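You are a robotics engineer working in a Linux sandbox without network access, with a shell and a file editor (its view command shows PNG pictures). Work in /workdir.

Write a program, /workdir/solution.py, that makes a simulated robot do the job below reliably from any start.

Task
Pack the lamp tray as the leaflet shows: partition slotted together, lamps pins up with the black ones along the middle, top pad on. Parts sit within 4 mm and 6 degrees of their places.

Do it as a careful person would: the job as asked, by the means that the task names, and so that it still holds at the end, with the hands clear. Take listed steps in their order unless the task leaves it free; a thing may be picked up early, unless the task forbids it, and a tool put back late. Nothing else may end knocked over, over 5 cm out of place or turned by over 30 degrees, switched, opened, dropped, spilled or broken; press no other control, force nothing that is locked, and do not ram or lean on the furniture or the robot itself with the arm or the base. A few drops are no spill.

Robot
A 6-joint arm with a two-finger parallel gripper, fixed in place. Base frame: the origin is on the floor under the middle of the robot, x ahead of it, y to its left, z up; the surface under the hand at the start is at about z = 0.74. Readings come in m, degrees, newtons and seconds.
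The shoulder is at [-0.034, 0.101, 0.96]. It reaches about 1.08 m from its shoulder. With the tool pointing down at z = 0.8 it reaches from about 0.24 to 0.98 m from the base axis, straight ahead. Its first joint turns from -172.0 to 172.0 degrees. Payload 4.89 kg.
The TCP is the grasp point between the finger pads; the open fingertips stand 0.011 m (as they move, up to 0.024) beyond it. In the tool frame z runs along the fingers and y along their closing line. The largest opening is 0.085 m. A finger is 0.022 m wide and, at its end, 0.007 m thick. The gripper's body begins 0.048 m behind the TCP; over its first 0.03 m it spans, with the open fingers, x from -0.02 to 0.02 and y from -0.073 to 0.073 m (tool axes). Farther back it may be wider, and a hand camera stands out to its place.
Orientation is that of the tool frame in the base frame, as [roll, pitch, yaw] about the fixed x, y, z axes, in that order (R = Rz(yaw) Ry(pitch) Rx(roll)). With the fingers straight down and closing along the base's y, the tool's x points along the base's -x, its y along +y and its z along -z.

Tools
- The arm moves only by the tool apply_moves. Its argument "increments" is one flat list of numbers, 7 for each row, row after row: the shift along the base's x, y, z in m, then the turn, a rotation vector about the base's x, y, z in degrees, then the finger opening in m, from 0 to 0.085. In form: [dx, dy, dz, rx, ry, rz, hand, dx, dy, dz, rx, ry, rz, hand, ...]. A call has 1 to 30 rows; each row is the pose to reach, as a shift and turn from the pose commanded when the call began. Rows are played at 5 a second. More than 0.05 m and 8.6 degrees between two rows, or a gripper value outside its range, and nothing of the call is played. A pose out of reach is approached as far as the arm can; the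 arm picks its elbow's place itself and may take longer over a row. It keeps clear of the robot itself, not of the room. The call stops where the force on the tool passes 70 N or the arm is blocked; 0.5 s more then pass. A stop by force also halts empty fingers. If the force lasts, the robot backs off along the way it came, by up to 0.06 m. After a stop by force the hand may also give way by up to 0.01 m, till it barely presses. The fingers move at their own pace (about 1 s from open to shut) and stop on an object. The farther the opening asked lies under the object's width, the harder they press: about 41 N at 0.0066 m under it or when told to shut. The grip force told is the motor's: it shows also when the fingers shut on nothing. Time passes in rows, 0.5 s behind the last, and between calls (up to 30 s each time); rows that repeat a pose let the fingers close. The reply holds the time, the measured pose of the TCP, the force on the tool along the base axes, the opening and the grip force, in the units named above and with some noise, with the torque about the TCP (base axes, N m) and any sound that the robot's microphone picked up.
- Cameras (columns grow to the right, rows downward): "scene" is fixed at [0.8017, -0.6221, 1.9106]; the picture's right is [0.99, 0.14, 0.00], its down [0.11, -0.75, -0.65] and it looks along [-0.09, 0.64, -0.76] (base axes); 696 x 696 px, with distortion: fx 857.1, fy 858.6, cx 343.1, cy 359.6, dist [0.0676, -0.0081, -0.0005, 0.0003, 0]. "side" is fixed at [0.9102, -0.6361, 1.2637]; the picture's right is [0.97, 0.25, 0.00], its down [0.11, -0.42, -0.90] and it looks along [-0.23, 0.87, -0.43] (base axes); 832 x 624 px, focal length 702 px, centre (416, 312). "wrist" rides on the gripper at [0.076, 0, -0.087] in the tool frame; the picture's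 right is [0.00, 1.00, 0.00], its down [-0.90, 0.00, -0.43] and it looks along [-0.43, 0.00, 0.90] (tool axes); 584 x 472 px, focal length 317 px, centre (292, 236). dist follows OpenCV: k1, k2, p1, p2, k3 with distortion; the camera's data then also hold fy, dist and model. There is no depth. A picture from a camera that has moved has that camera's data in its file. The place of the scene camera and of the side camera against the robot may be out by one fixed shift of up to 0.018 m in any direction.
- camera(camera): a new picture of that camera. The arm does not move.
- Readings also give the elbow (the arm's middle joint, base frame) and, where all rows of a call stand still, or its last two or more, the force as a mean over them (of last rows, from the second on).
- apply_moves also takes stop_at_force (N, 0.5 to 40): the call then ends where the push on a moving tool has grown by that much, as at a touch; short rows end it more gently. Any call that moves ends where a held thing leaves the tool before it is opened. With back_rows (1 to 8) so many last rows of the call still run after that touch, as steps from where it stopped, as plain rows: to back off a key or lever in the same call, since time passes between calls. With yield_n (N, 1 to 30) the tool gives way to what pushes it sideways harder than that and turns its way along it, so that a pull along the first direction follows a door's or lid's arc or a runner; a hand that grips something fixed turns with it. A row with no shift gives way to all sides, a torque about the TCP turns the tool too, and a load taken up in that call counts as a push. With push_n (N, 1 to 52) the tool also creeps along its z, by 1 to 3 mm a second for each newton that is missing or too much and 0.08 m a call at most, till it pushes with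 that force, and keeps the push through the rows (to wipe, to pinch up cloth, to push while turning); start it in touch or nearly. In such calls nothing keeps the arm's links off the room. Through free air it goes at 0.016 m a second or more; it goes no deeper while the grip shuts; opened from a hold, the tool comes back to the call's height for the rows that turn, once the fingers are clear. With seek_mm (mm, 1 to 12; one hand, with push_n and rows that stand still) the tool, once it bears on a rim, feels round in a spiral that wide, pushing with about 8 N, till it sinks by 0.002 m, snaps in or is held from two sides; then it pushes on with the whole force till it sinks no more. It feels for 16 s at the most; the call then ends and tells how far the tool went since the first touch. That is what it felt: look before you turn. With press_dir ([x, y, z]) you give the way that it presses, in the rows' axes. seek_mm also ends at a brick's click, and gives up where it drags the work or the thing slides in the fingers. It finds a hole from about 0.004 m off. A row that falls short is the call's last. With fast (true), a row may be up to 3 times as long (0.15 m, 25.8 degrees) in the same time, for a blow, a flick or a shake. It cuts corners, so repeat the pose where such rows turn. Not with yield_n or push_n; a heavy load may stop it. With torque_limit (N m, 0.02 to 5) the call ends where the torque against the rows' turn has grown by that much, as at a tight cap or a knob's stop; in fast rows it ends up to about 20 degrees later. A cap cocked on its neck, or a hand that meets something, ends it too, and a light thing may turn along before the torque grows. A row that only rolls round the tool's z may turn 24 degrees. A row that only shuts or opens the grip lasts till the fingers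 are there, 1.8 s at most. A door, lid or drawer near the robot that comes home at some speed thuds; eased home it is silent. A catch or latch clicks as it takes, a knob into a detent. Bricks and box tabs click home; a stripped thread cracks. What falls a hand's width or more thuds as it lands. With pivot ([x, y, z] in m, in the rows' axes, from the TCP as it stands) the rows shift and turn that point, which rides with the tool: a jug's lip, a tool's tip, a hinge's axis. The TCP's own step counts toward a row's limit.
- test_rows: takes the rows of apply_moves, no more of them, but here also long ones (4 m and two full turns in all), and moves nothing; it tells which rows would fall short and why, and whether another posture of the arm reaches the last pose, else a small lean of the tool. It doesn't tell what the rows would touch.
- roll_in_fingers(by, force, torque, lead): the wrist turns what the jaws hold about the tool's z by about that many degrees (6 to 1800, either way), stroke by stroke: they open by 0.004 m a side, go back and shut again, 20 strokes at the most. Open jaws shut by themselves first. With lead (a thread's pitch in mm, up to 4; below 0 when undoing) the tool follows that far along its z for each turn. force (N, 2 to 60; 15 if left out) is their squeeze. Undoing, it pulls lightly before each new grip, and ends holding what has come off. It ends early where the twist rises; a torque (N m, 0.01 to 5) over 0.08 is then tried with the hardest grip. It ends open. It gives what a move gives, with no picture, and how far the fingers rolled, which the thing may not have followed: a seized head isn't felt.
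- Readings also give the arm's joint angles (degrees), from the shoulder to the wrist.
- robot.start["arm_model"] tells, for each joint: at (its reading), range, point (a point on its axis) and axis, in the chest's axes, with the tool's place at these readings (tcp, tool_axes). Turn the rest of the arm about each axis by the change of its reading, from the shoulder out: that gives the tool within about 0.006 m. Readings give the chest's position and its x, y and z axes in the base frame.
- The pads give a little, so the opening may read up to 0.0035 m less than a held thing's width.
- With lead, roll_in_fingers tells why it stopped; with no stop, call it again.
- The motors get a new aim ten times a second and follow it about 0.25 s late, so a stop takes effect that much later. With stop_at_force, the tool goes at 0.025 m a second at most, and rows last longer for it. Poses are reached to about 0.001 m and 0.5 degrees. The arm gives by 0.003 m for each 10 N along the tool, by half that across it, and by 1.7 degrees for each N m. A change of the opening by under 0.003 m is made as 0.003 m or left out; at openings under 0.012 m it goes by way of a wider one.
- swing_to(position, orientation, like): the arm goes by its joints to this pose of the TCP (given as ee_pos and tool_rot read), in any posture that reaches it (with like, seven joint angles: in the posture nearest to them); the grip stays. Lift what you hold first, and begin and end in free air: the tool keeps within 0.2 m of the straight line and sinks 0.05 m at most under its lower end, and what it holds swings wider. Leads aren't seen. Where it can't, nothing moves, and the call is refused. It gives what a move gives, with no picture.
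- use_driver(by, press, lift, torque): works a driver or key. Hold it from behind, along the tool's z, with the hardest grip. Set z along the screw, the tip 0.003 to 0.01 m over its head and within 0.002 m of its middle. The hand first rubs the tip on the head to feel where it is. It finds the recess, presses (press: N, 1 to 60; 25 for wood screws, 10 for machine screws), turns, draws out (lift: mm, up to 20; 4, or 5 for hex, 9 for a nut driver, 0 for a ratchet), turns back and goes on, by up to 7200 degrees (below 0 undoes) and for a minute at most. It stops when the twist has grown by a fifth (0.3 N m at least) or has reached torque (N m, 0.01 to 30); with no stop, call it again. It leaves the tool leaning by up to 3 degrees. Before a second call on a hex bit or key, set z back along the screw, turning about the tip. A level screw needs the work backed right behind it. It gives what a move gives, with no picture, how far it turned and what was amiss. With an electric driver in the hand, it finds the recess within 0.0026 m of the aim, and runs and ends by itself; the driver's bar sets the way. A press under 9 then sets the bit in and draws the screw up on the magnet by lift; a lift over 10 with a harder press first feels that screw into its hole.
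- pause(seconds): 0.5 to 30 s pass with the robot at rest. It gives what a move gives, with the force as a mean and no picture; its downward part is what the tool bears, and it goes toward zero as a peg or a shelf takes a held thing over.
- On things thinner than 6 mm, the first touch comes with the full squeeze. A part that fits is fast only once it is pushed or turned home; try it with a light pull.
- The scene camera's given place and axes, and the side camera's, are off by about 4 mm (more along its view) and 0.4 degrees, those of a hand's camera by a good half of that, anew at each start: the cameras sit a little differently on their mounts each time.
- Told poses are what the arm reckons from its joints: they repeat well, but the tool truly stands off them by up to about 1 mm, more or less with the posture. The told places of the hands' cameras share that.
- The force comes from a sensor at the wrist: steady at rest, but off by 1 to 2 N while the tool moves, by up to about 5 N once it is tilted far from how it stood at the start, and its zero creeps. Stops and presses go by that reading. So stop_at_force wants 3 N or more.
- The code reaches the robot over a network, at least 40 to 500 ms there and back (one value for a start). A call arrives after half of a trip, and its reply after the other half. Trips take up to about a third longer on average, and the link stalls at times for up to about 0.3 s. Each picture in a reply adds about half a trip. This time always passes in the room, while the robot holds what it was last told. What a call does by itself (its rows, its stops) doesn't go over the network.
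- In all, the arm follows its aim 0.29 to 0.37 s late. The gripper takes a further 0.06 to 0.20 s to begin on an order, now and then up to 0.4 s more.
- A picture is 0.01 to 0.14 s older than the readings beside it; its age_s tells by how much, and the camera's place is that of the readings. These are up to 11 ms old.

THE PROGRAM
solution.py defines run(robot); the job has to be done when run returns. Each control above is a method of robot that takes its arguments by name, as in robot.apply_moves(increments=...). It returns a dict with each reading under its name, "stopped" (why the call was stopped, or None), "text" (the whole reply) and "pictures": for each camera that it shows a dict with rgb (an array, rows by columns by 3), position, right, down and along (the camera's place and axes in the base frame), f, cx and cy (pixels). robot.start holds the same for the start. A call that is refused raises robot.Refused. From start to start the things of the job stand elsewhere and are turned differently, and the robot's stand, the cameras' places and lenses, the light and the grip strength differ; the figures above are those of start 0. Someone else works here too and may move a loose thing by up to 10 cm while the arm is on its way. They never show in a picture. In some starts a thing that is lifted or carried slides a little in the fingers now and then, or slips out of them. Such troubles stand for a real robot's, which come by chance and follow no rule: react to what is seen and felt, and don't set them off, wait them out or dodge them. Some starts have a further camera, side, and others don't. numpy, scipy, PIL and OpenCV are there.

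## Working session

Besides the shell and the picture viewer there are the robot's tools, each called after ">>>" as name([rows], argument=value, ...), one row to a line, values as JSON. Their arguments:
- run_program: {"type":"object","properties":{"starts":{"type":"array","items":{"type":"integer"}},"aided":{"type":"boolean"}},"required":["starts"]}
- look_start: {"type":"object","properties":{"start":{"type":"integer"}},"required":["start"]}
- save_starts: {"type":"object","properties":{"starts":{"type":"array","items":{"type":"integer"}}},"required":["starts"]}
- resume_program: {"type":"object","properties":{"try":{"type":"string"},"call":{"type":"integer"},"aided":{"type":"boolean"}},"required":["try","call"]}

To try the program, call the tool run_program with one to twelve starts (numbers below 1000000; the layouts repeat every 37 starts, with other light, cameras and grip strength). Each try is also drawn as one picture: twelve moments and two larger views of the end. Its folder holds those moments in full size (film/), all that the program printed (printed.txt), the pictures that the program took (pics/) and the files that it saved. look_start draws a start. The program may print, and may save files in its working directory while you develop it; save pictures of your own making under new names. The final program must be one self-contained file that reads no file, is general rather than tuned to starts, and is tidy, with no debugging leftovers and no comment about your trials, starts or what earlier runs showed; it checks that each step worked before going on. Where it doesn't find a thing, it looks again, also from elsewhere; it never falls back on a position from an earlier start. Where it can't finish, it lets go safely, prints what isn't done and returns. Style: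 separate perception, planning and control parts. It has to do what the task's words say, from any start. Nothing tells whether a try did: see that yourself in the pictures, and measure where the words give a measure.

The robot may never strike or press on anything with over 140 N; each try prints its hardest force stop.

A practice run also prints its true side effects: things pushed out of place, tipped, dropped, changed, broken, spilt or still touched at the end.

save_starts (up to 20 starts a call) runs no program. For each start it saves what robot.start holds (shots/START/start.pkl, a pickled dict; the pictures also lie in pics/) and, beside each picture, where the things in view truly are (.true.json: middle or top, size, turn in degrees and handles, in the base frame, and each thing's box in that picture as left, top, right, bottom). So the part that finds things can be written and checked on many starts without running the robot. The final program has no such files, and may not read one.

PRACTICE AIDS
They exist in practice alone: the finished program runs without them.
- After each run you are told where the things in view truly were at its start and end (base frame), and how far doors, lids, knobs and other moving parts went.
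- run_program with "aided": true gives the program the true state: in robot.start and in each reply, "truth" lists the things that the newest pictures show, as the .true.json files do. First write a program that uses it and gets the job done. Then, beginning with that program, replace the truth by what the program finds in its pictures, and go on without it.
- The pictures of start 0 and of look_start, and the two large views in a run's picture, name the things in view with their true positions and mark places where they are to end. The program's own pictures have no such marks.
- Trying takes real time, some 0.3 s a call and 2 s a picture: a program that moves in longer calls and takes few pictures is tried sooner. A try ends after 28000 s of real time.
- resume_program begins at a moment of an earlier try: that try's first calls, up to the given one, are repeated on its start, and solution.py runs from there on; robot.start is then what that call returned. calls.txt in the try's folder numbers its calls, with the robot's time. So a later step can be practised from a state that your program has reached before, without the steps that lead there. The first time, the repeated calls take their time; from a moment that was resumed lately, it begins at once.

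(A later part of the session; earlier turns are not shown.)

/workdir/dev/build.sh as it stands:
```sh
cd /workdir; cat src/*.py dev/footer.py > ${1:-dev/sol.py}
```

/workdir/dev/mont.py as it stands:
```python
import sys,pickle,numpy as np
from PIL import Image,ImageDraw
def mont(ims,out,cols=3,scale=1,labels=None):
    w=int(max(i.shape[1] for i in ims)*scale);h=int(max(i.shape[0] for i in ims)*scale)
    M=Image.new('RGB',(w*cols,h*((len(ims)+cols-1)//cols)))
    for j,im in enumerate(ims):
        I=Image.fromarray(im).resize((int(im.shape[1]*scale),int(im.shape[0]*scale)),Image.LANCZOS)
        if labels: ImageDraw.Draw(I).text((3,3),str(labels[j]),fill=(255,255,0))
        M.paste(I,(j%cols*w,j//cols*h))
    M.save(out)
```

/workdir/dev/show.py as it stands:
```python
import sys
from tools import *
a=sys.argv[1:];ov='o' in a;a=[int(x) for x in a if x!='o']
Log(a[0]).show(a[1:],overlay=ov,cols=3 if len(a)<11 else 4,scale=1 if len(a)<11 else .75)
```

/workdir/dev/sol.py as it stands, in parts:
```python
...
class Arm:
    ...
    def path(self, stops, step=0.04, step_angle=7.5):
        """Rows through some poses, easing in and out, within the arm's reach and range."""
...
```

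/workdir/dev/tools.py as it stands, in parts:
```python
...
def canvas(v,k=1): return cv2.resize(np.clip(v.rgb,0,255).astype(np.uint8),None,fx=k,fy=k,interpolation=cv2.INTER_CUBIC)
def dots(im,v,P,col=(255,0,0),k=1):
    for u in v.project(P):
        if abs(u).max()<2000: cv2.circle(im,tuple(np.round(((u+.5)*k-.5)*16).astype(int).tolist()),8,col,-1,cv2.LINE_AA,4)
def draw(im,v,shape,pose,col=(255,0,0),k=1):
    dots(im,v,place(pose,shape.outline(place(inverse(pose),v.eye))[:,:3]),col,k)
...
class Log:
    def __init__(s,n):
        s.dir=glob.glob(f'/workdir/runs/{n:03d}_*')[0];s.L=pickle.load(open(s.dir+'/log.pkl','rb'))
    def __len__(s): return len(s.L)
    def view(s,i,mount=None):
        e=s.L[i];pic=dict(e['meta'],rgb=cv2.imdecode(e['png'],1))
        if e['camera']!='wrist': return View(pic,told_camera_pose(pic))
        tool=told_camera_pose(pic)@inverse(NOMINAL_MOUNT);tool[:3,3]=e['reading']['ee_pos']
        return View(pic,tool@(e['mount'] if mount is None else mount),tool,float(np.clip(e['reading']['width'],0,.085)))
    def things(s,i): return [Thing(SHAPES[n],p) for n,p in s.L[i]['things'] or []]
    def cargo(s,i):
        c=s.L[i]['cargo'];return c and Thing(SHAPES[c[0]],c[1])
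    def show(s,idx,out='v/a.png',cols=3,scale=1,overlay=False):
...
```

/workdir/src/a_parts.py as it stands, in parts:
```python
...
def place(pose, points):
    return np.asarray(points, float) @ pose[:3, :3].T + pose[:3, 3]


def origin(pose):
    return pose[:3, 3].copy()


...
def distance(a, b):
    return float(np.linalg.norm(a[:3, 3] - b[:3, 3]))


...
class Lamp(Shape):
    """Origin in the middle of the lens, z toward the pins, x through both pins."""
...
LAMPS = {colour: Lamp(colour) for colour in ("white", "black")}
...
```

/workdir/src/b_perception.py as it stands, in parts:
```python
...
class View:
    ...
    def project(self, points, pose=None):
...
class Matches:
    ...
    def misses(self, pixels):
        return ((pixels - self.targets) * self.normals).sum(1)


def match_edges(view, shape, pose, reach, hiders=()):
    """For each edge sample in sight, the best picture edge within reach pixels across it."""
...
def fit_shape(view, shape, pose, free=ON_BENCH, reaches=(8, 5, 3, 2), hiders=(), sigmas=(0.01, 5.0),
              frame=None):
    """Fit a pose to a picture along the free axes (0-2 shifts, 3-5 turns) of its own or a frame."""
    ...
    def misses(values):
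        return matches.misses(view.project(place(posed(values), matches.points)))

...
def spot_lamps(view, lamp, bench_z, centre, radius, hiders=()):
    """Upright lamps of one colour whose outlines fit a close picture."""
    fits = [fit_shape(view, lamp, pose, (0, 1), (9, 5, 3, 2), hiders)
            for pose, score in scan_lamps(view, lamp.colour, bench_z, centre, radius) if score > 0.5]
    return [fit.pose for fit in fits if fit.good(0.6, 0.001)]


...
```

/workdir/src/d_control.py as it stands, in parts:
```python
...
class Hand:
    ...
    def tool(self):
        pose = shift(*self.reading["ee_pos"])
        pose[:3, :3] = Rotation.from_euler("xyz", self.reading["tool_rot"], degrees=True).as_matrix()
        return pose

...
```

```bash
cd /workdir && sed -i 's/def __init__(s,n):/def __init__(s,n,k=""):/; s#{n:03d}_\*#{n:03d}_start{k or "*"}#' dev/tools.py && python3 - <<'E'
s=open('/workdir/dev/tools.py').read()
s=s.replace('''f'/workdir/runs/{n:03d}_start{k or "*"}\'''','''f'/workdir/runs/{n:03d}_start{k}\'''').replace('k=""','k="*"')
open('/workdir/dev/tools.py','w').write(s)
open('/workdir/dev/show.py','w').write('''import sys
from tools import *
a=sys.argv[1:];ov='o' in a;a=[int(x) for x in a if x!='o']
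Log(a[0],a[1]).show(a[2:],overlay=ov,cols=3 if len(a)<12 else 4,scale=1 if len(a)<12 else .75)
''')
E
cat > dev/t12.py <<'E'
from tools import *
ims=[]
for k,idx in ((6,(9,10,14,15,16,20)),(1,(45,52,54))):
    g=Log(6,k)
    for i in idx:
        v=g.view(i);im=canvas(v,2);c=g.cargo(i)
        if k==6: dots(im,v,place(v.tool@c.pose,[(m,y,.036) for m in c.shape.marks for y in(-.003,.003)]),k=2)
        else: draw(im,v,c.shape,v.tool@c.pose,k=2)
        ims.append(im[:,484:684])
mont(ims,'v/a.png',9)
E
python3 dev/t12.py; grep -h -E "STOP|SOUND|lowered 0.00[1-9]|lowered 0.0[1-9]|calibr" runs/006_start*/printed.txt | cut -c1-200
```

```text
    calibrated [-2.5 0.5 -3.4 | -0.2 -0.1 0.0] [701.4 151.4 740.0 | 0.0 0.0 131.3] 0.7978
STOP call 69 stopped in row 15: the force on the tool changed by as much as was asked; the commanded po [0.7014, 0.1523, 0.7998] [0.6, 0.5, -0.1] [-0.07, 0.09, 0.0] 0.0029
    lowered 0.0133 (0.6000 0.5000 -0.1000) (-0.0700 0.0900 0.0000)
    lowered 0.0019 (-1.1000 0.3000 4.8000) (-0.0600 0.0000 0.0100)
STOP call 208 stopped in row 18: the force on the tool changed by as much as was asked; the commanded po [0.6443, 0.2156, 0.8102] [0.2, 0.7, 1.6] [-0.08, 0.0, 0.01] 0.0223
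    lowered 0.0045 (0.2000 0.7000 1.6000) (-0.0800 0.0000 0.0100)
STOP call 213 stopped in row 18: the force on the tool changed by as much as was asked; the commanded po [0.6438, 0.2155, 0.8099] [0.3, 0.7, 1.3] [-0.1, 0.02, 0.01] 0.0223
    lowered 0.0042 (0.3000 0.7000 1.3000) (-0.1000 0.0200 0.0100)
STOP call 221 stopped in row 19: the force on the tool changed by as much as was asked; the commanded po [0.6441, 0.2154, 0.81] [0.6, 0.5, 1.5] [-0.07, 0.05, 0.02] 0.0223
    lowered 0.0043 (0.6000 0.5000 1.5000) (-0.0700 0.0500 0.0200)
    calibrated [5.8 -2.2 0.4 | 0.2 -0.3 -0.0] [863.9 162.6 740.5 | 0.0 0.0 58.5] 0.8017
STOP call 73 stopped in row 16: the force on the tool changed by as much as was asked; the commanded po [0.8615, 0.164, 0.8003] [-0.1, 0.3, -0.7] [-0.05, -0.02, -0.01] 0.0028
    lowered 0.0129 (-0.1000 0.3000 -0.7000) (-0.0500 -0.0200 -0.0100)
STOP call 120 stopped in row 16: the force on the tool changed by as much as was asked; the commanded po [0.8338, 0.1139, 0.7992] [-0.2, -0.2, -1.2] [0.05, -0.02, -0.01] 0.0028
    lowered 0.0129 (-0.2000 -0.2000 -1.2000) (0.0500 -0.0200 -0.0100)
    lowered 0.0010 (-0.9000 0.0000 -0.3000) (0.0000 -0.1300 0.0000)
    calibrated [-1.8 -0.5 0.4 | 0.1 -0.1 -0.1] [675.1 80.7 739.3 | 0.0 0.0 148.1] 0.8396
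STOP call 49 stopped in row 18: the force on the tool changed by as much as was asked; the commanded po [0.661, 0.0562, 0.789] [-0.2, 0.4, -0.1] [-0.04, -0.04, 0.01] 0.003
    lowered 0.0033 (-0.2000 0.4000 -0.1000) (-0.0400 -0.0400 0.0100)
STOP call 55 stopped in row 18: the force on the tool changed by as much as was asked; the commanded po [0.6608, 0.056, 0.7891] [-0.6, 0.2, 0.5] [-0.02, -0.07, 0.01] 0.003
    lowered 0.0034 (-0.6000 0.2000 0.5000) (-0.0200 -0.0700 0.0100)
STOP call 63 stopped in row 18: the force on the tool changed by as much as was asked; the commanded po [0.6605, 0.056, 0.7888] [0.4, 0.6, -0.4] [-0.07, 0.06, 0.0] 0.003
    lowered 0.0031 (0.4000 0.6000 -0.4000) (-0.0700 0.0600 0.0000)
    calibrated [1.2 2.6 0.3 | -0.0 0.0 0.1] [624.3 125.7 739.6 | 0.0 0.0 135.7] 0.8022
    lowered 0.0012 (0.2000 0.0000 -0.4000) (0.0100 0.0500 0.0100)
```

View /workdir/v/a.png

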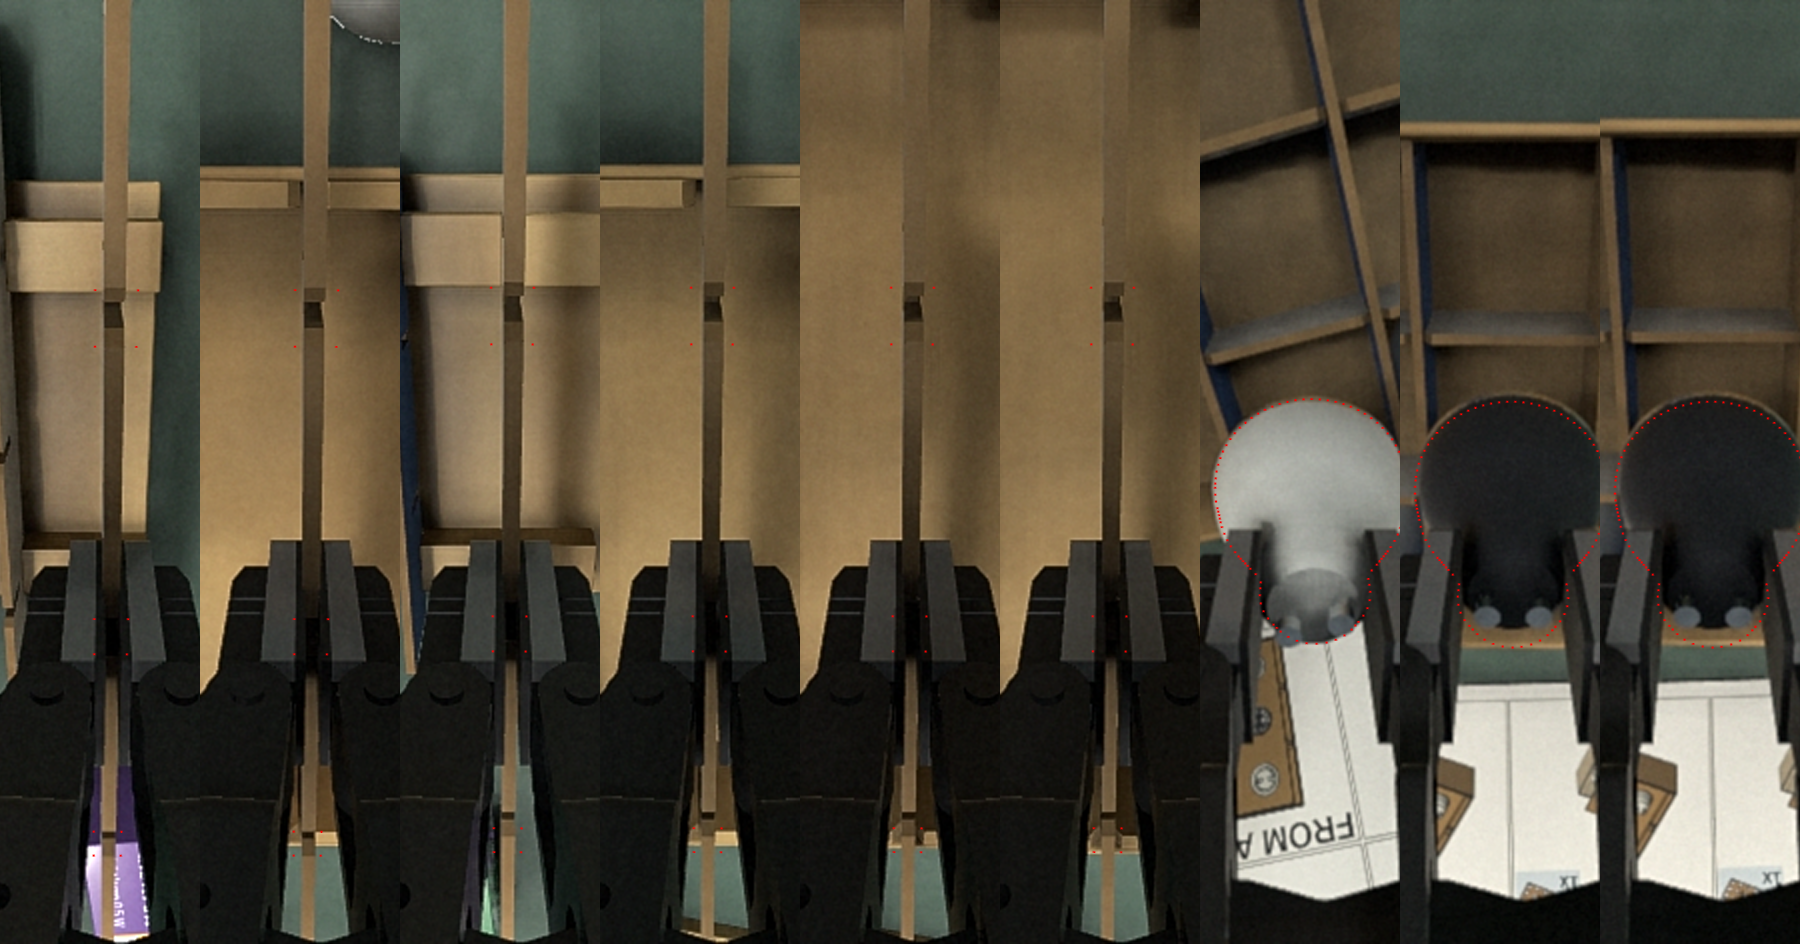

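View /workdir/runs/006_start36/film.png

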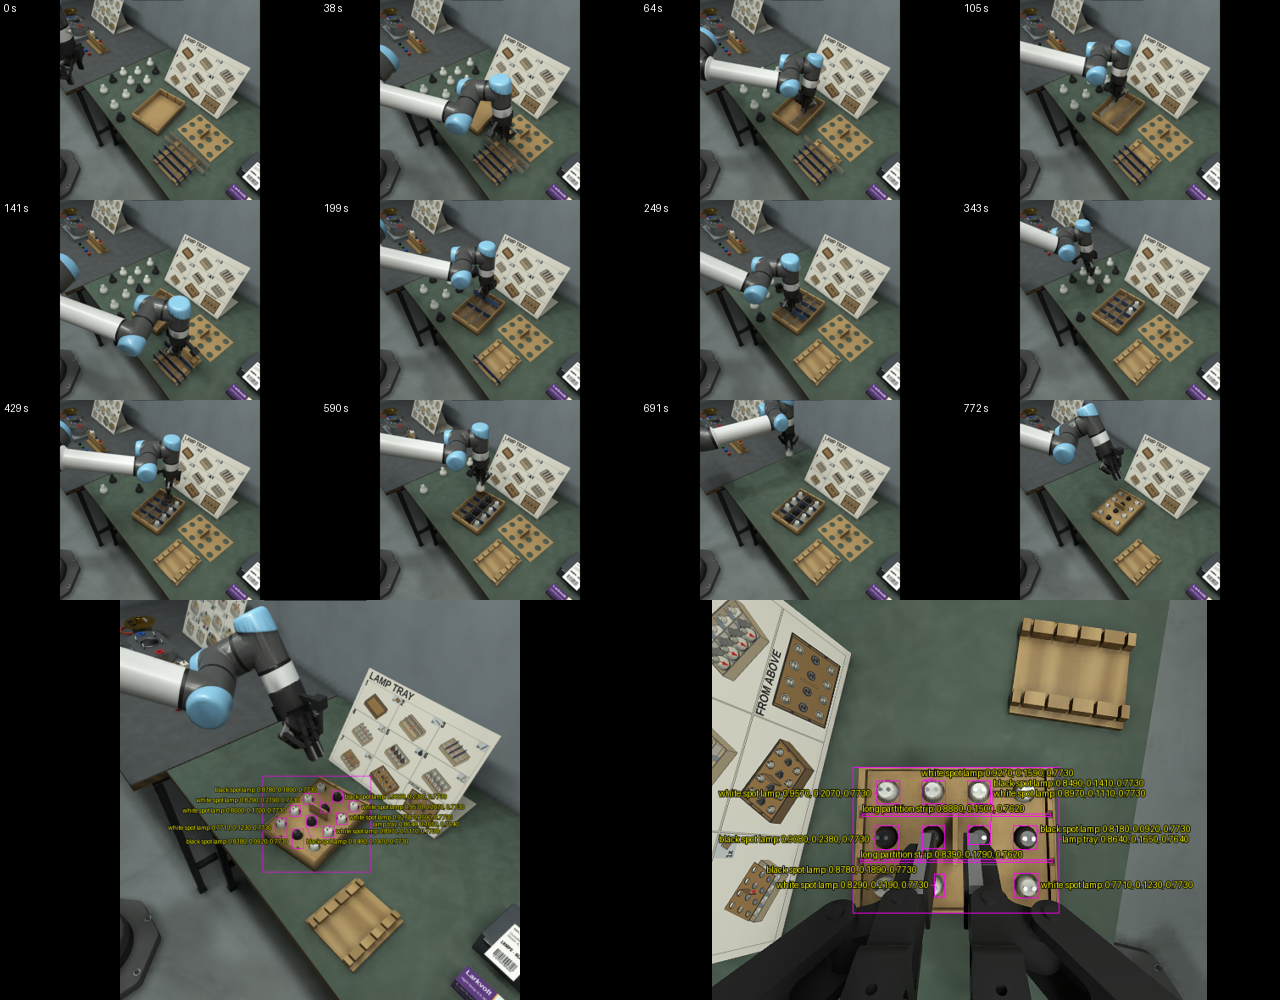

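```bash
cd /workdir
cat > dev/t13.py <<'E'
from tools import *
S=[]
for k in (9,36,1):
    g=Log(6,k)
    for i in range(len(g)):
        e=g.L[i]
        if e['camera']!='wrist' or e['cargo'] or abs(e['reading']['width']-.038)>.002: continue
        v=g.view(i);th=g.things(i);z=th[0].pose[2,3]
        for l in LAMPS.values():
            for p in spot_lamps(v,l,z,origin(v.tool),.2,[th[0]]):
                if distance(p,th[0].pose)>.14: S.append((v,l.colour,p,k,i))
print(len(S));S=S[::2]
zs=(0.0015,0.005,0.0095,0.014,0.019,0.0235,0.028,0.033)
def mk(x,c):
    class L(Lamp):
        BELL=tuple(zip(x[:8],zs));NECK=((x[8],.033),(x[8],x[9]),(x[10],x[11]))
    return L(c)
x=np.r_[np.interp(zs,[b[1] for b in Lamp.BELL],[b[0] for b in Lamp.BELL]),.0109,.0485,.009,.052]
for c in('white','black'):
  for it in range(3):
    l=mk(x,c);R=[]
    for v,col,p,k,i in S:
        if col!=c: continue
        f=fit_shape(v,l,p,(0,1),(3,3));m=match_edges(v,l,f.pose,3);P=place(f.pose,m.points);d=-m.misses(v.project(P))*np.linalg.norm(P-v.eye,axis=1)/330
        R+=[(q[2],dd,np.hypot(*q[:2])) for q,dd,w in zip(m.points,d,m.weights) if w>.3]
    R=np.array(R);print(c,[(round(z*1e3),round(np.median(R[abs(R[:,0]-z)<.0022,1])*1e3,2).item(),int((abs(R[:,0]-z)<.0022).sum())) for z in (*zs,.04,.045,.0485,.052) if (abs(R[:,0]-z)<.0022).any()])
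    for j,z in enumerate(zs):
        s=abs(R[:,0]-z)<.0022
        if s.sum()>10: x[j]+=np.median(R[s,1])
  print(x*1e3)
# consistency between oblique and top-down sightings
E
python3 dev/t13.py
python3 - <<'E'
import sys;sys.path.insert(0,'/workdir/dev')
from tools import *
ims=[]
for k,idx in ((36,(9,10,22,23,24,81,83)),(9,(74,76))):
    g=Log(6,k);ims+=[canvas(g.view(i)) for i in idx]
mont(ims,'/workdir/v/a.png',3)
E
```

```text
79
white [(2, 0.2, 1210), (5, 0.27, 710), (10, 0.33, 149), (14, 0.28, 560), (19, -0.07, 65), (24, -0.17, 94), (28, -0.69, 9), (40, 0.59, 24), (45, 0.58, 43), (48, 0.24, 168), (52, -0.63, 125)]
white [(2, -0.02, 1131), (5, 0.01, 744), (10, 0.07, 236), (14, 0.05, 557), (19, -0.09, 62), (24, -0.13, 80), (28, -0.8, 12), (40, 0.59, 24), (45, 0.6, 44), (48, 0.21, 166), (52, -0.77, 125)]
white [(2, -0.02, 1086), (5, 0.0, 737), (10, 0.01, 302), (14, 0.03, 537), (19, -0.03, 61), (24, -0.03, 72), (28, -0.6, 11), (40, 0.59, 24), (45, 0.6, 46), (48, 0.23, 166), (52, -0.74, 124)]
[25.1567 25.0891 24.2112 23.1569 20.1856 17.872  13.3915 11.     10.9    48.5     9.     52.    ]
black [(2, -0.24, 141), (5, -0.36, 127), (10, -0.31, 40), (14, -0.58, 94), (19, 0.15, 4), (24, 0.17, 1), (45, 0.55, 2), (48, -0.34, 25), (52, -0.78, 16)]
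black [(2, -0.07, 168), (5, -0.05, 91), (10, -0.05, 106), (14, -0.09, 30), (19, 0.28, 6), (24, 0.36, 2), (45, 0.53, 2), (48, -0.26, 26), (52, -0.75, 16)]
black [(2, -0.04, 161), (5, -0.0, 96), (10, 0.0, 107), (14, 0.01, 23), (19, 0.25, 7), (24, 0.36, 3), (45, 0.53, 2), (48, -0.28, 27), (52, -0.69, 16)]
[24.8033 24.6729 23.8567 22.5014 20.1856 17.872  13.3915 11.     10.9    48.5     9.     52.    ]
```

View /workdir/v/a.png

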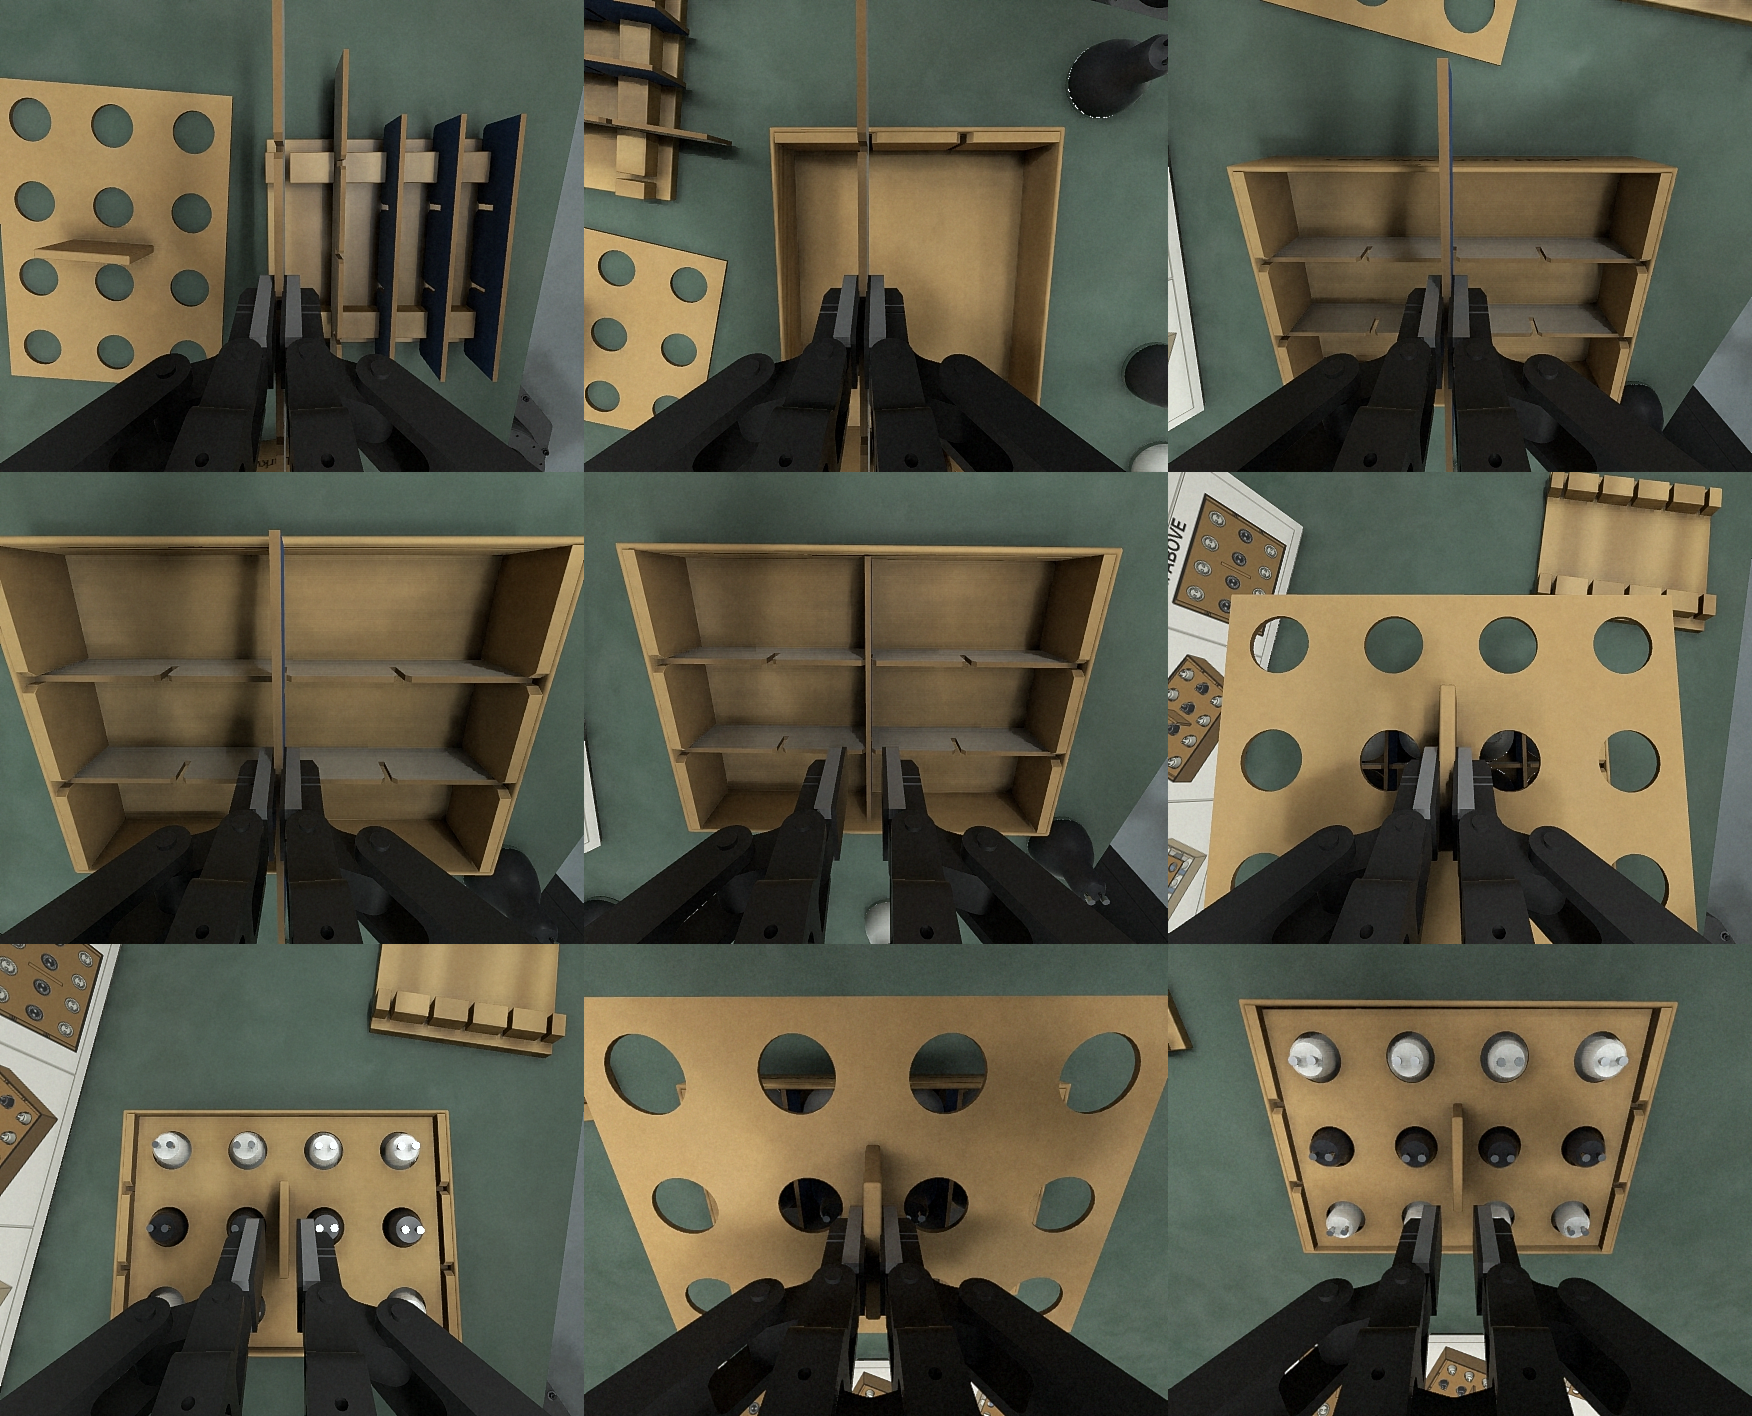

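```bash
cd /workdir && ls -la . src dev && wc -l src/*.py
```

```text
.:
total 100
drwxr-xr-x  9 agent agent  4096 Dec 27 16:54 .
drwxr-xr-x 22 root  root   4096 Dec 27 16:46 ..
drwxr-xr-x  2 agent agent  4096 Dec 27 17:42 dev
drwxr-xr-x  2 agent agent  4096 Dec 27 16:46 pics
drwxr-xr-x  9 agent agent  4096 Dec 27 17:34 runs
drwxr-xr-x 39 agent agent  4096 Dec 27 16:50 shots
-rw-r--r--  1 agent agent 60434 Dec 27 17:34 solution.py
drwxr-xr-x  2 agent agent  4096 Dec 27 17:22 src
drwxr-xr-x  3 agent agent  4096 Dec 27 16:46 start0
drwxr-xr-x  2 agent agent  4096 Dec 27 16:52 v

dev:
total 280
drwxr-xr-x 2 agent agent   4096 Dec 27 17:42 .
drwxr-xr-x 9 agent agent   4096 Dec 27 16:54 ..
-rw-r--r-- 1 agent agent   2978 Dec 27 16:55 ba0.py
-rw-r--r-- 1 agent agent   1376 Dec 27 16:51 base.py
-rw-r--r-- 1 agent agent     59 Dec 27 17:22 build.sh
-rw-r--r-- 1 agent agent    637 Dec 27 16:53 cam0.py
-rw-r--r-- 1 agent agent    585 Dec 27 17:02 colors.py
-rw-r--r-- 1 agent agent   2473 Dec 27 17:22 footer.py
-rw-r--r-- 1 agent agent 118435 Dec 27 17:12 layouts.pkl
-rw-r--r-- 1 agent agent    525 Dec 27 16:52 mont.py
-rw-r--r-- 1 agent agent    185 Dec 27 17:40 show.py
-rw-r--r-- 1 agent agent  60434 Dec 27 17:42 sol.py
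-rw-r--r-- 1 agent agent   1294 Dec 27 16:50 summ.py
-rw-r--r-- 1 agent agent   1675 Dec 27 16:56 t1.py
-rw-r--r-- 1 agent agent    551 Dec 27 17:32 t10.py
-rw-r--r-- 1 agent agent    496 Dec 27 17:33 t11.py
-rw-r--r-- 1 agent agent    379 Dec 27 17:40 t12.py
-rw-r--r-- 1 agent agent   1468 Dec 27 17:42 t13.py
-rw-r--r-- 1 agent agent   2763 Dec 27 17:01 t2.py
-rw-r--r-- 1 agent agent    831 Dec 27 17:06 t3.py
-rw-r--r-- 1 agent agent   2527 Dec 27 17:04 t4.py
-rw-r--r-- 1 agent agent    272 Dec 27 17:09 t5.py
-rw-r--r-- 1 agent agent   1004 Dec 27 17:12 t6.py
-rw-r--r-- 1 agent agent    429 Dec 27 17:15 t7.py
-rw-r--r-- 1 agent agent   1330 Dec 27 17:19 t8.py
-rw-r--r-- 1 agent agent    336 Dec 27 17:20 t9.py
-rw-r--r-- 1 agent agent   2154 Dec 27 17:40 tools.py
-rw-r--r-- 1 agent agent    240 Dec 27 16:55 x0.npy

src:
total 68
drwxr-xr-x 2 agent agent  4096 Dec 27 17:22 .
drwxr-xr-x 9 agent agent  4096 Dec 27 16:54 ..
-rw-r--r-- 1 agent agent 12072 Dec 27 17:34 a_parts.py
-rw-r--r-- 1 agent agent 19742 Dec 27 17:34 b_perception.py
-rw-r--r-- 1 agent agent 11437 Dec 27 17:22 c_planning.py
-rw-r--r-- 1 agent agent  3637 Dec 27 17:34 d_control.py
-rw-r--r-- 1 agent agent 11073 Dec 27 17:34 e_job.py
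  316 src/a_parts.py
  413 src/b_perception.py
  266 src/c_planning.py
   89 src/d_control.py
  237 src/e_job.py
 1321 total
```

```bash
cd /workdir && cat src/a_parts.py
```

```text
"""Pack the lamp tray: slot the partition together, fill the cells, lay the top pad on.

The file has five parts: the shapes of the things, perception, planning, control and the job.
Poses are 4 x 4 matrices in the base frame, lengths are metres and angles are degrees.
"""
import functools
import itertools
from dataclasses import dataclass

import cv2
import numpy as np
from scipy.optimize import least_squares
from scipy.spatial.transform import Rotation

# ======================================================================================
# Poses and the shapes of the things
# ======================================================================================

X, Y, Z = np.eye(3)


def shift(x=0.0, y=0.0, z=0.0):
    pose = np.eye(4)
    pose[:3, 3] = x, y, z
    return pose


def turn(rotation_vector):
    pose = np.eye(4)
    pose[:3, :3] = Rotation.from_rotvec(rotation_vector, degrees=True).as_matrix()
    return pose


def upright(position, yaw=0.0):
    return shift(*position) @ turn(Z * yaw)


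def inverse(pose):
    return np.linalg.inv(pose)


def place(pose, points):
    return np.asarray(points, float) @ pose[:3, :3].T + pose[:3, 3]


def origin(pose):
    return pose[:3, 3].copy()


def bearing(vector):
    return float(np.degrees(np.arctan2(vector[1], vector[0])))


def yaw_of(pose):
    return bearing(pose[:3, 0])


def lean_of(pose):
    """Angle between a thing's own z and the vertical."""
    return float(np.degrees(np.arccos(np.clip(pose[2, 2], -1, 1))))


def rotation_between(start, end):
    return Rotation.from_matrix(end[:3, :3] @ start[:3, :3].T).as_rotvec(degrees=True)


def distance(a, b):
    return float(np.linalg.norm(a[:3, 3] - b[:3, 3]))


def wrap(angle, period=360.0):
    return (angle + period / 2) % period - period / 2


def unit(vectors):
    return vectors / (np.linalg.norm(vectors, axis=-1, keepdims=True) + 1e-12)


def box(xs, ys, zs):
    return np.sort(np.array([xs, ys, zs], float), axis=1).T


def corners(limits):
    return np.array(list(itertools.product(*limits.T)))


def segment(start, end, outward, spacing=0.004):
    """Samples of a straight edge: rows of point, tangent and the way out of its bright face."""
    start, end = np.array(start, float), np.array(end, float)
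    count = max(1, round(np.linalg.norm(end - start) / spacing))
    share = (np.arange(count)[:, None] + 0.5) / count
    directions = np.tile(np.r_[unit(end - start), outward], (count, 1))
    return np.hstack([start + share * (end - start), directions])


def ring(centre, radius, count):
    angles = np.arange(count) * 2 * np.pi / count
    return np.array(centre, float) + radius * np.c_[np.cos(angles), np.sin(angles), 0 * angles]


def fill(solid):
    """Points throughout a convex piece that is given by its corners."""
    pairs = itertools.permutations(np.unique(solid, axis=0), 2)
    points = [a + share * (b - a) for a, b in pairs for share in (0.0, 0.25, 0.5)]
    return np.unique(np.round(points, 6), axis=0)


def rays_hit(limits, eye, points):
    """Which of the sight lines from the eye to the points pass through a box."""
    rays = points - eye
    rays = np.where(np.abs(rays) < 1e-12, 1e-12, rays)
    first, second = (limits[0] - eye) / rays, (limits[1] - eye) / rays
    enter, leave = np.minimum(first, second).max(1), np.maximum(first, second).min(1)
    return (enter < leave) & (leave > 0) & (enter < 0.995)


PITCH = 0.057
CELL_COLUMNS = PITCH * np.array([-1.5, -0.5, 0.5, 1.5])
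CELL_ROWS = PITCH * np.array([-1.0, 0.0, 1.0])


class Shape:
    """A rigid thing in its own frame: its edges for fitting, its boxes for hiding and clearance."""

    channel = "warm"
    edges = np.zeros((0, 9))
    boxes = ()

    def hull(self):
        """Points along the edges of its boxes."""
        return np.vstack([fill(corners(limits)) for limits in self.boxes])

    def outline(self, eye):
        return self.edges[~self.hides(eye, self.edges[:, :3], margin=-0.0002)]

    def hides(self, eye, points, margin=0.001):
        hidden = np.zeros(len(points), bool)
        for limits in self.boxes:
            hidden |= rays_hit(limits + [[-margin], [margin]], eye, points)
        return hidden


class Tray(Shape):
    """Origin under the middle, x along the long sides."""

    name = "tray"
    OUTER, INNER = (0.1219, 0.0874), (0.113, 0.0846)
    HEIGHT, FLOOR = 0.048, 0.005

    def __init__(self):
        (length, width), (inner_length, inner_width), top = self.OUTER, self.INNER, self.HEIGHT
        edges, self.boxes = [], []
        for side in (1, -1):
            for y, outward in ((width, Y), (inner_width, -Y)):
                edges.append(segment((-0.11, side * y, top), (0.11, side * y, top), side * outward))
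            end, liner = side * length, side * inner_length
            edges.append(segment((end, -0.085, top), (end, 0.085, top), side * X, 0.003))
            for low, high in ((-0.082, -0.035), (-0.022, 0.022), (0.035, 0.082)):
                edges.append(segment((liner, low, top), (liner, high, top), -side * X, 0.003))
            self.boxes.append(box((-length, length), (side * inner_width, side * width), (0, top)))
            self.boxes.append(box((liner, end), (-width, width), (0, top)))
        self.edges = np.vstack(edges)


class Strip(Shape):
    """Origin under the middle, x along the strip. Long ones are slotted from above."""

    HEIGHT, THICKNESS, MOUTH = 0.036, 0.003, 0.004

    def __init__(self, name, length, top_slots):
        self.name, self.length, self.top_slots = name, length, top_slots
        half, face, top = length / 2, self.THICKNESS / 2, self.HEIGHT
        self.boxes = [box((-half, half), (-face, face), (0, top))]
        stops = sorted([-half, half] + [x + s * self.MOUTH for x in top_slots for s in (1, -1)])
        self.marks = np.array(stops)
        edges = []
        for side in (1, -1):
            for low, high in zip(stops[::2], stops[1::2]):
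                edges.append(segment((low + 0.002, side * face, top),
                                     (high - 0.002, side * face, top), side * Y))
            edges.append(segment((side * half, -0.0004, top), (side * half, 0.0004, top),
                                 side * X, 0.0002))
        self.edges = np.vstack(edges)


class Pad(Shape):
    """Origin under the middle, x along the long sides; the tab stands across them."""

    name = "top pad"
    HALF, THICKNESS, HOLE = (0.1116, 0.0833), 0.003, 0.0145
    TAB = box((-0.0025, 0.0025), (-0.03, 0.03), (0.003, 0.038))

    def __init__(self):
        (length, width), top = self.HALF, self.THICKNESS
        self.holes = np.array([(x, y, top) for x in CELL_COLUMNS for y in CELL_ROWS])
        self.boxes = [box((-length, length), (-width, width), (0, top)), self.TAB]
        edges = []
        for side in (1, -1):
            edges.append(segment((-0.108, side * width, top), (0.108, side * width, top), side * Y))
            edges.append(segment((side * length, -0.08, top), (side * length, 0.08, top), side * X))
        spokes = ring((0, 0, 0), 1.0, 20)
        for hole in self.holes:
            edges.append(np.hstack([hole + self.HOLE * spokes, np.cross(Z, spokes), -spokes]))
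        self.edges = np.vstack(edges)

    def hides(self, eye, points, margin=0.001):
        plate, tab = (rays_hit(b + [[-margin], [margin]], eye, points) for b in self.boxes)
        rays = points - eye
        crossing = eye + rays * ((self.THICKNESS - eye[2]) / (rays[:, 2] + 1e-12))[:, None]
        to_hole = np.linalg.norm(crossing[:, None] - self.holes, axis=2).min(1)
        return tab | (plate & (to_hole > self.HOLE - 3 * margin))


class Lamp(Shape):
    """Origin in the middle of the lens, z toward the pins, x through both pins."""

    RADIUS, HEIGHT, NECK_RADIUS, NECK_FOOT = 0.025, 0.059, 0.0109, 0.033
    PIN_OFFSET, PIN_RADIUS = 0.005, 0.0025
    BELL = ((0.025, 0.0025), (0.0248, 0.005), (0.0228, 0.014), (0.0182, 0.0235), (0.011, 0.033))
    NECK = ((0.0109, 0.033), (0.0109, 0.0485), (0.009, 0.052))

    def __init__(self, colour):
        self.name, self.colour, self.channel = colour + " lamp", colour, colour
        self.boxes = [box((-0.022, 0.022), (-0.022, 0.022), (0, 0.022)),
                      box((-0.011, 0.011), (-0.011, 0.011), (0.022, self.HEIGHT))]
        self.solids = [np.vstack([ring((0, 0, z), r, 72) for r, z in profile])
                       for profile in (self.BELL, self.NECK)]

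    def outline(self, eye):
        """The silhouette: the hulls of bell and neck, each where the other does not cover it."""
        sight = unit(0.025 * Z - eye)
        across = unit(np.cross(sight, X if abs(sight[0]) < 0.7 else Y))
        axes = np.array([across, np.cross(sight, across)])

        def flatten(points):
            rays = points - eye
            return (1000 * (rays @ axes.T) / (rays @ sight)[:, None]).astype(np.float32)

        hulls = [solid[cv2.convexHull(flatten(solid), returnPoints=False)[:, 0]]
                 for solid in self.solids]
        samples = []
        for hull, other in zip(hulls, hulls[::-1]):
            loop = np.vstack([hull, hull[:1]])
            run = np.r_[0, np.cumsum(np.linalg.norm(np.diff(loop, axis=0), axis=1))]
            stations = np.arange(0, run[-1] - 0.0005, 0.002)
            here, ahead = (np.c_[[np.interp(stations + d, run, c) for c in loop.T]].T
                           for d in (0, 0.0005))
            cover = flatten(other)
            free = [cv2.pointPolygonTest(cover, tuple(map(float, p)), True) < -5
                    for p in flatten(here)]
            outward = unit(here - hull.mean(0))
            samples.append(np.hstack([here, unit(ahead - here), outward])[free])
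        return np.vstack(samples)


class Rack(Shape):
    """The strips' rack; the strips run along its x, side by side."""

    name = "rack"
    FLOOR = 0.008
    boxes = (box((-0.07, 0.07), (-0.085, 0.085), (0, 0.021)),)


class Leaflet(Shape):
    """Origin in the middle of the lower edge, z up the leaning sheet; it is given a wide berth."""

    name = "leaflet"
    WIDTH, RUN, RISE = 0.42, 0.148, 0.262
    LEAN = turn(-X * np.degrees(np.arctan2(RUN, RISE)))
    boxes = (box((-0.225, 0.225), (-0.012, 0.2), (-0.1, 0.315)),)


@dataclass(eq=False)
class Thing:
    shape: Shape
    pose: np.ndarray


TRAY, PAD, RACK, LEAFLET = Tray(), Pad(), Rack(), Leaflet()
LONG_STRIP = Strip("long strip", 0.236, (-PITCH, 0.0, PITCH))
SHORT_STRIP = Strip("short strip", 0.167, ())
LAMPS = {colour: Lamp(colour) for colour in ("white", "black")}
RACK_ORDER = tuple(zip([SHORT_STRIP] * 3 + [LONG_STRIP] * 2, 0.034 * np.arange(-2, 3)))

FULL_OPENING, FINGER_WIDTH = 0.085, 0.022


def finger_reach(opening):
    """How far the fingertips stand beyond the TCP; they swing on links as they close."""
    link, pivot = 0.057, 0.0052

    def rise(width):
        return np.sqrt(link ** 2 - (width / 2 - pivot) ** 2)

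    return 0.0105 + rise(opening) - rise(FULL_OPENING)


def gripper_solids(opening):
    """Convex pieces of the gripper, as corner points in the tool frame."""
    tip, gap = finger_reach(opening), opening / 2
    solids = [corners(box((-0.03, 0.03), (-0.04, 0.04), (-0.08, -0.066))),
              corners(box((-0.019, 0.019), (-0.04, 0.04), (-0.07, -0.048)))]
    for side in (1, -1):
        def slab(half_width, inner, outer, z):
            return corners(box((-half_width, half_width), (side * inner, side * outer), (z, z)))

        pad_root = slab(0.011, gap, gap + 0.008, tip - 0.038)
        solids.append(np.vstack([slab(0.011, gap, gap + 0.007, tip), pad_root]))
        solids.append(np.vstack([slab(0.007, gap, gap + 0.013, tip - 0.01),
                                 slab(0.007, gap, gap + 0.016, tip - 0.04)]))
        solids.append(np.vstack([slab(0.018, gap + 0.0005, gap + 0.017, tip - 0.04),
                                 slab(0.018, 0.006, 0.03, -0.075)]))
        solids.append(np.vstack([slab(0.014, gap + 0.003, gap + 0.031, tip - 0.037),
                                 slab(0.014, 0.025, 0.073, -0.07)]))
    return solids
```

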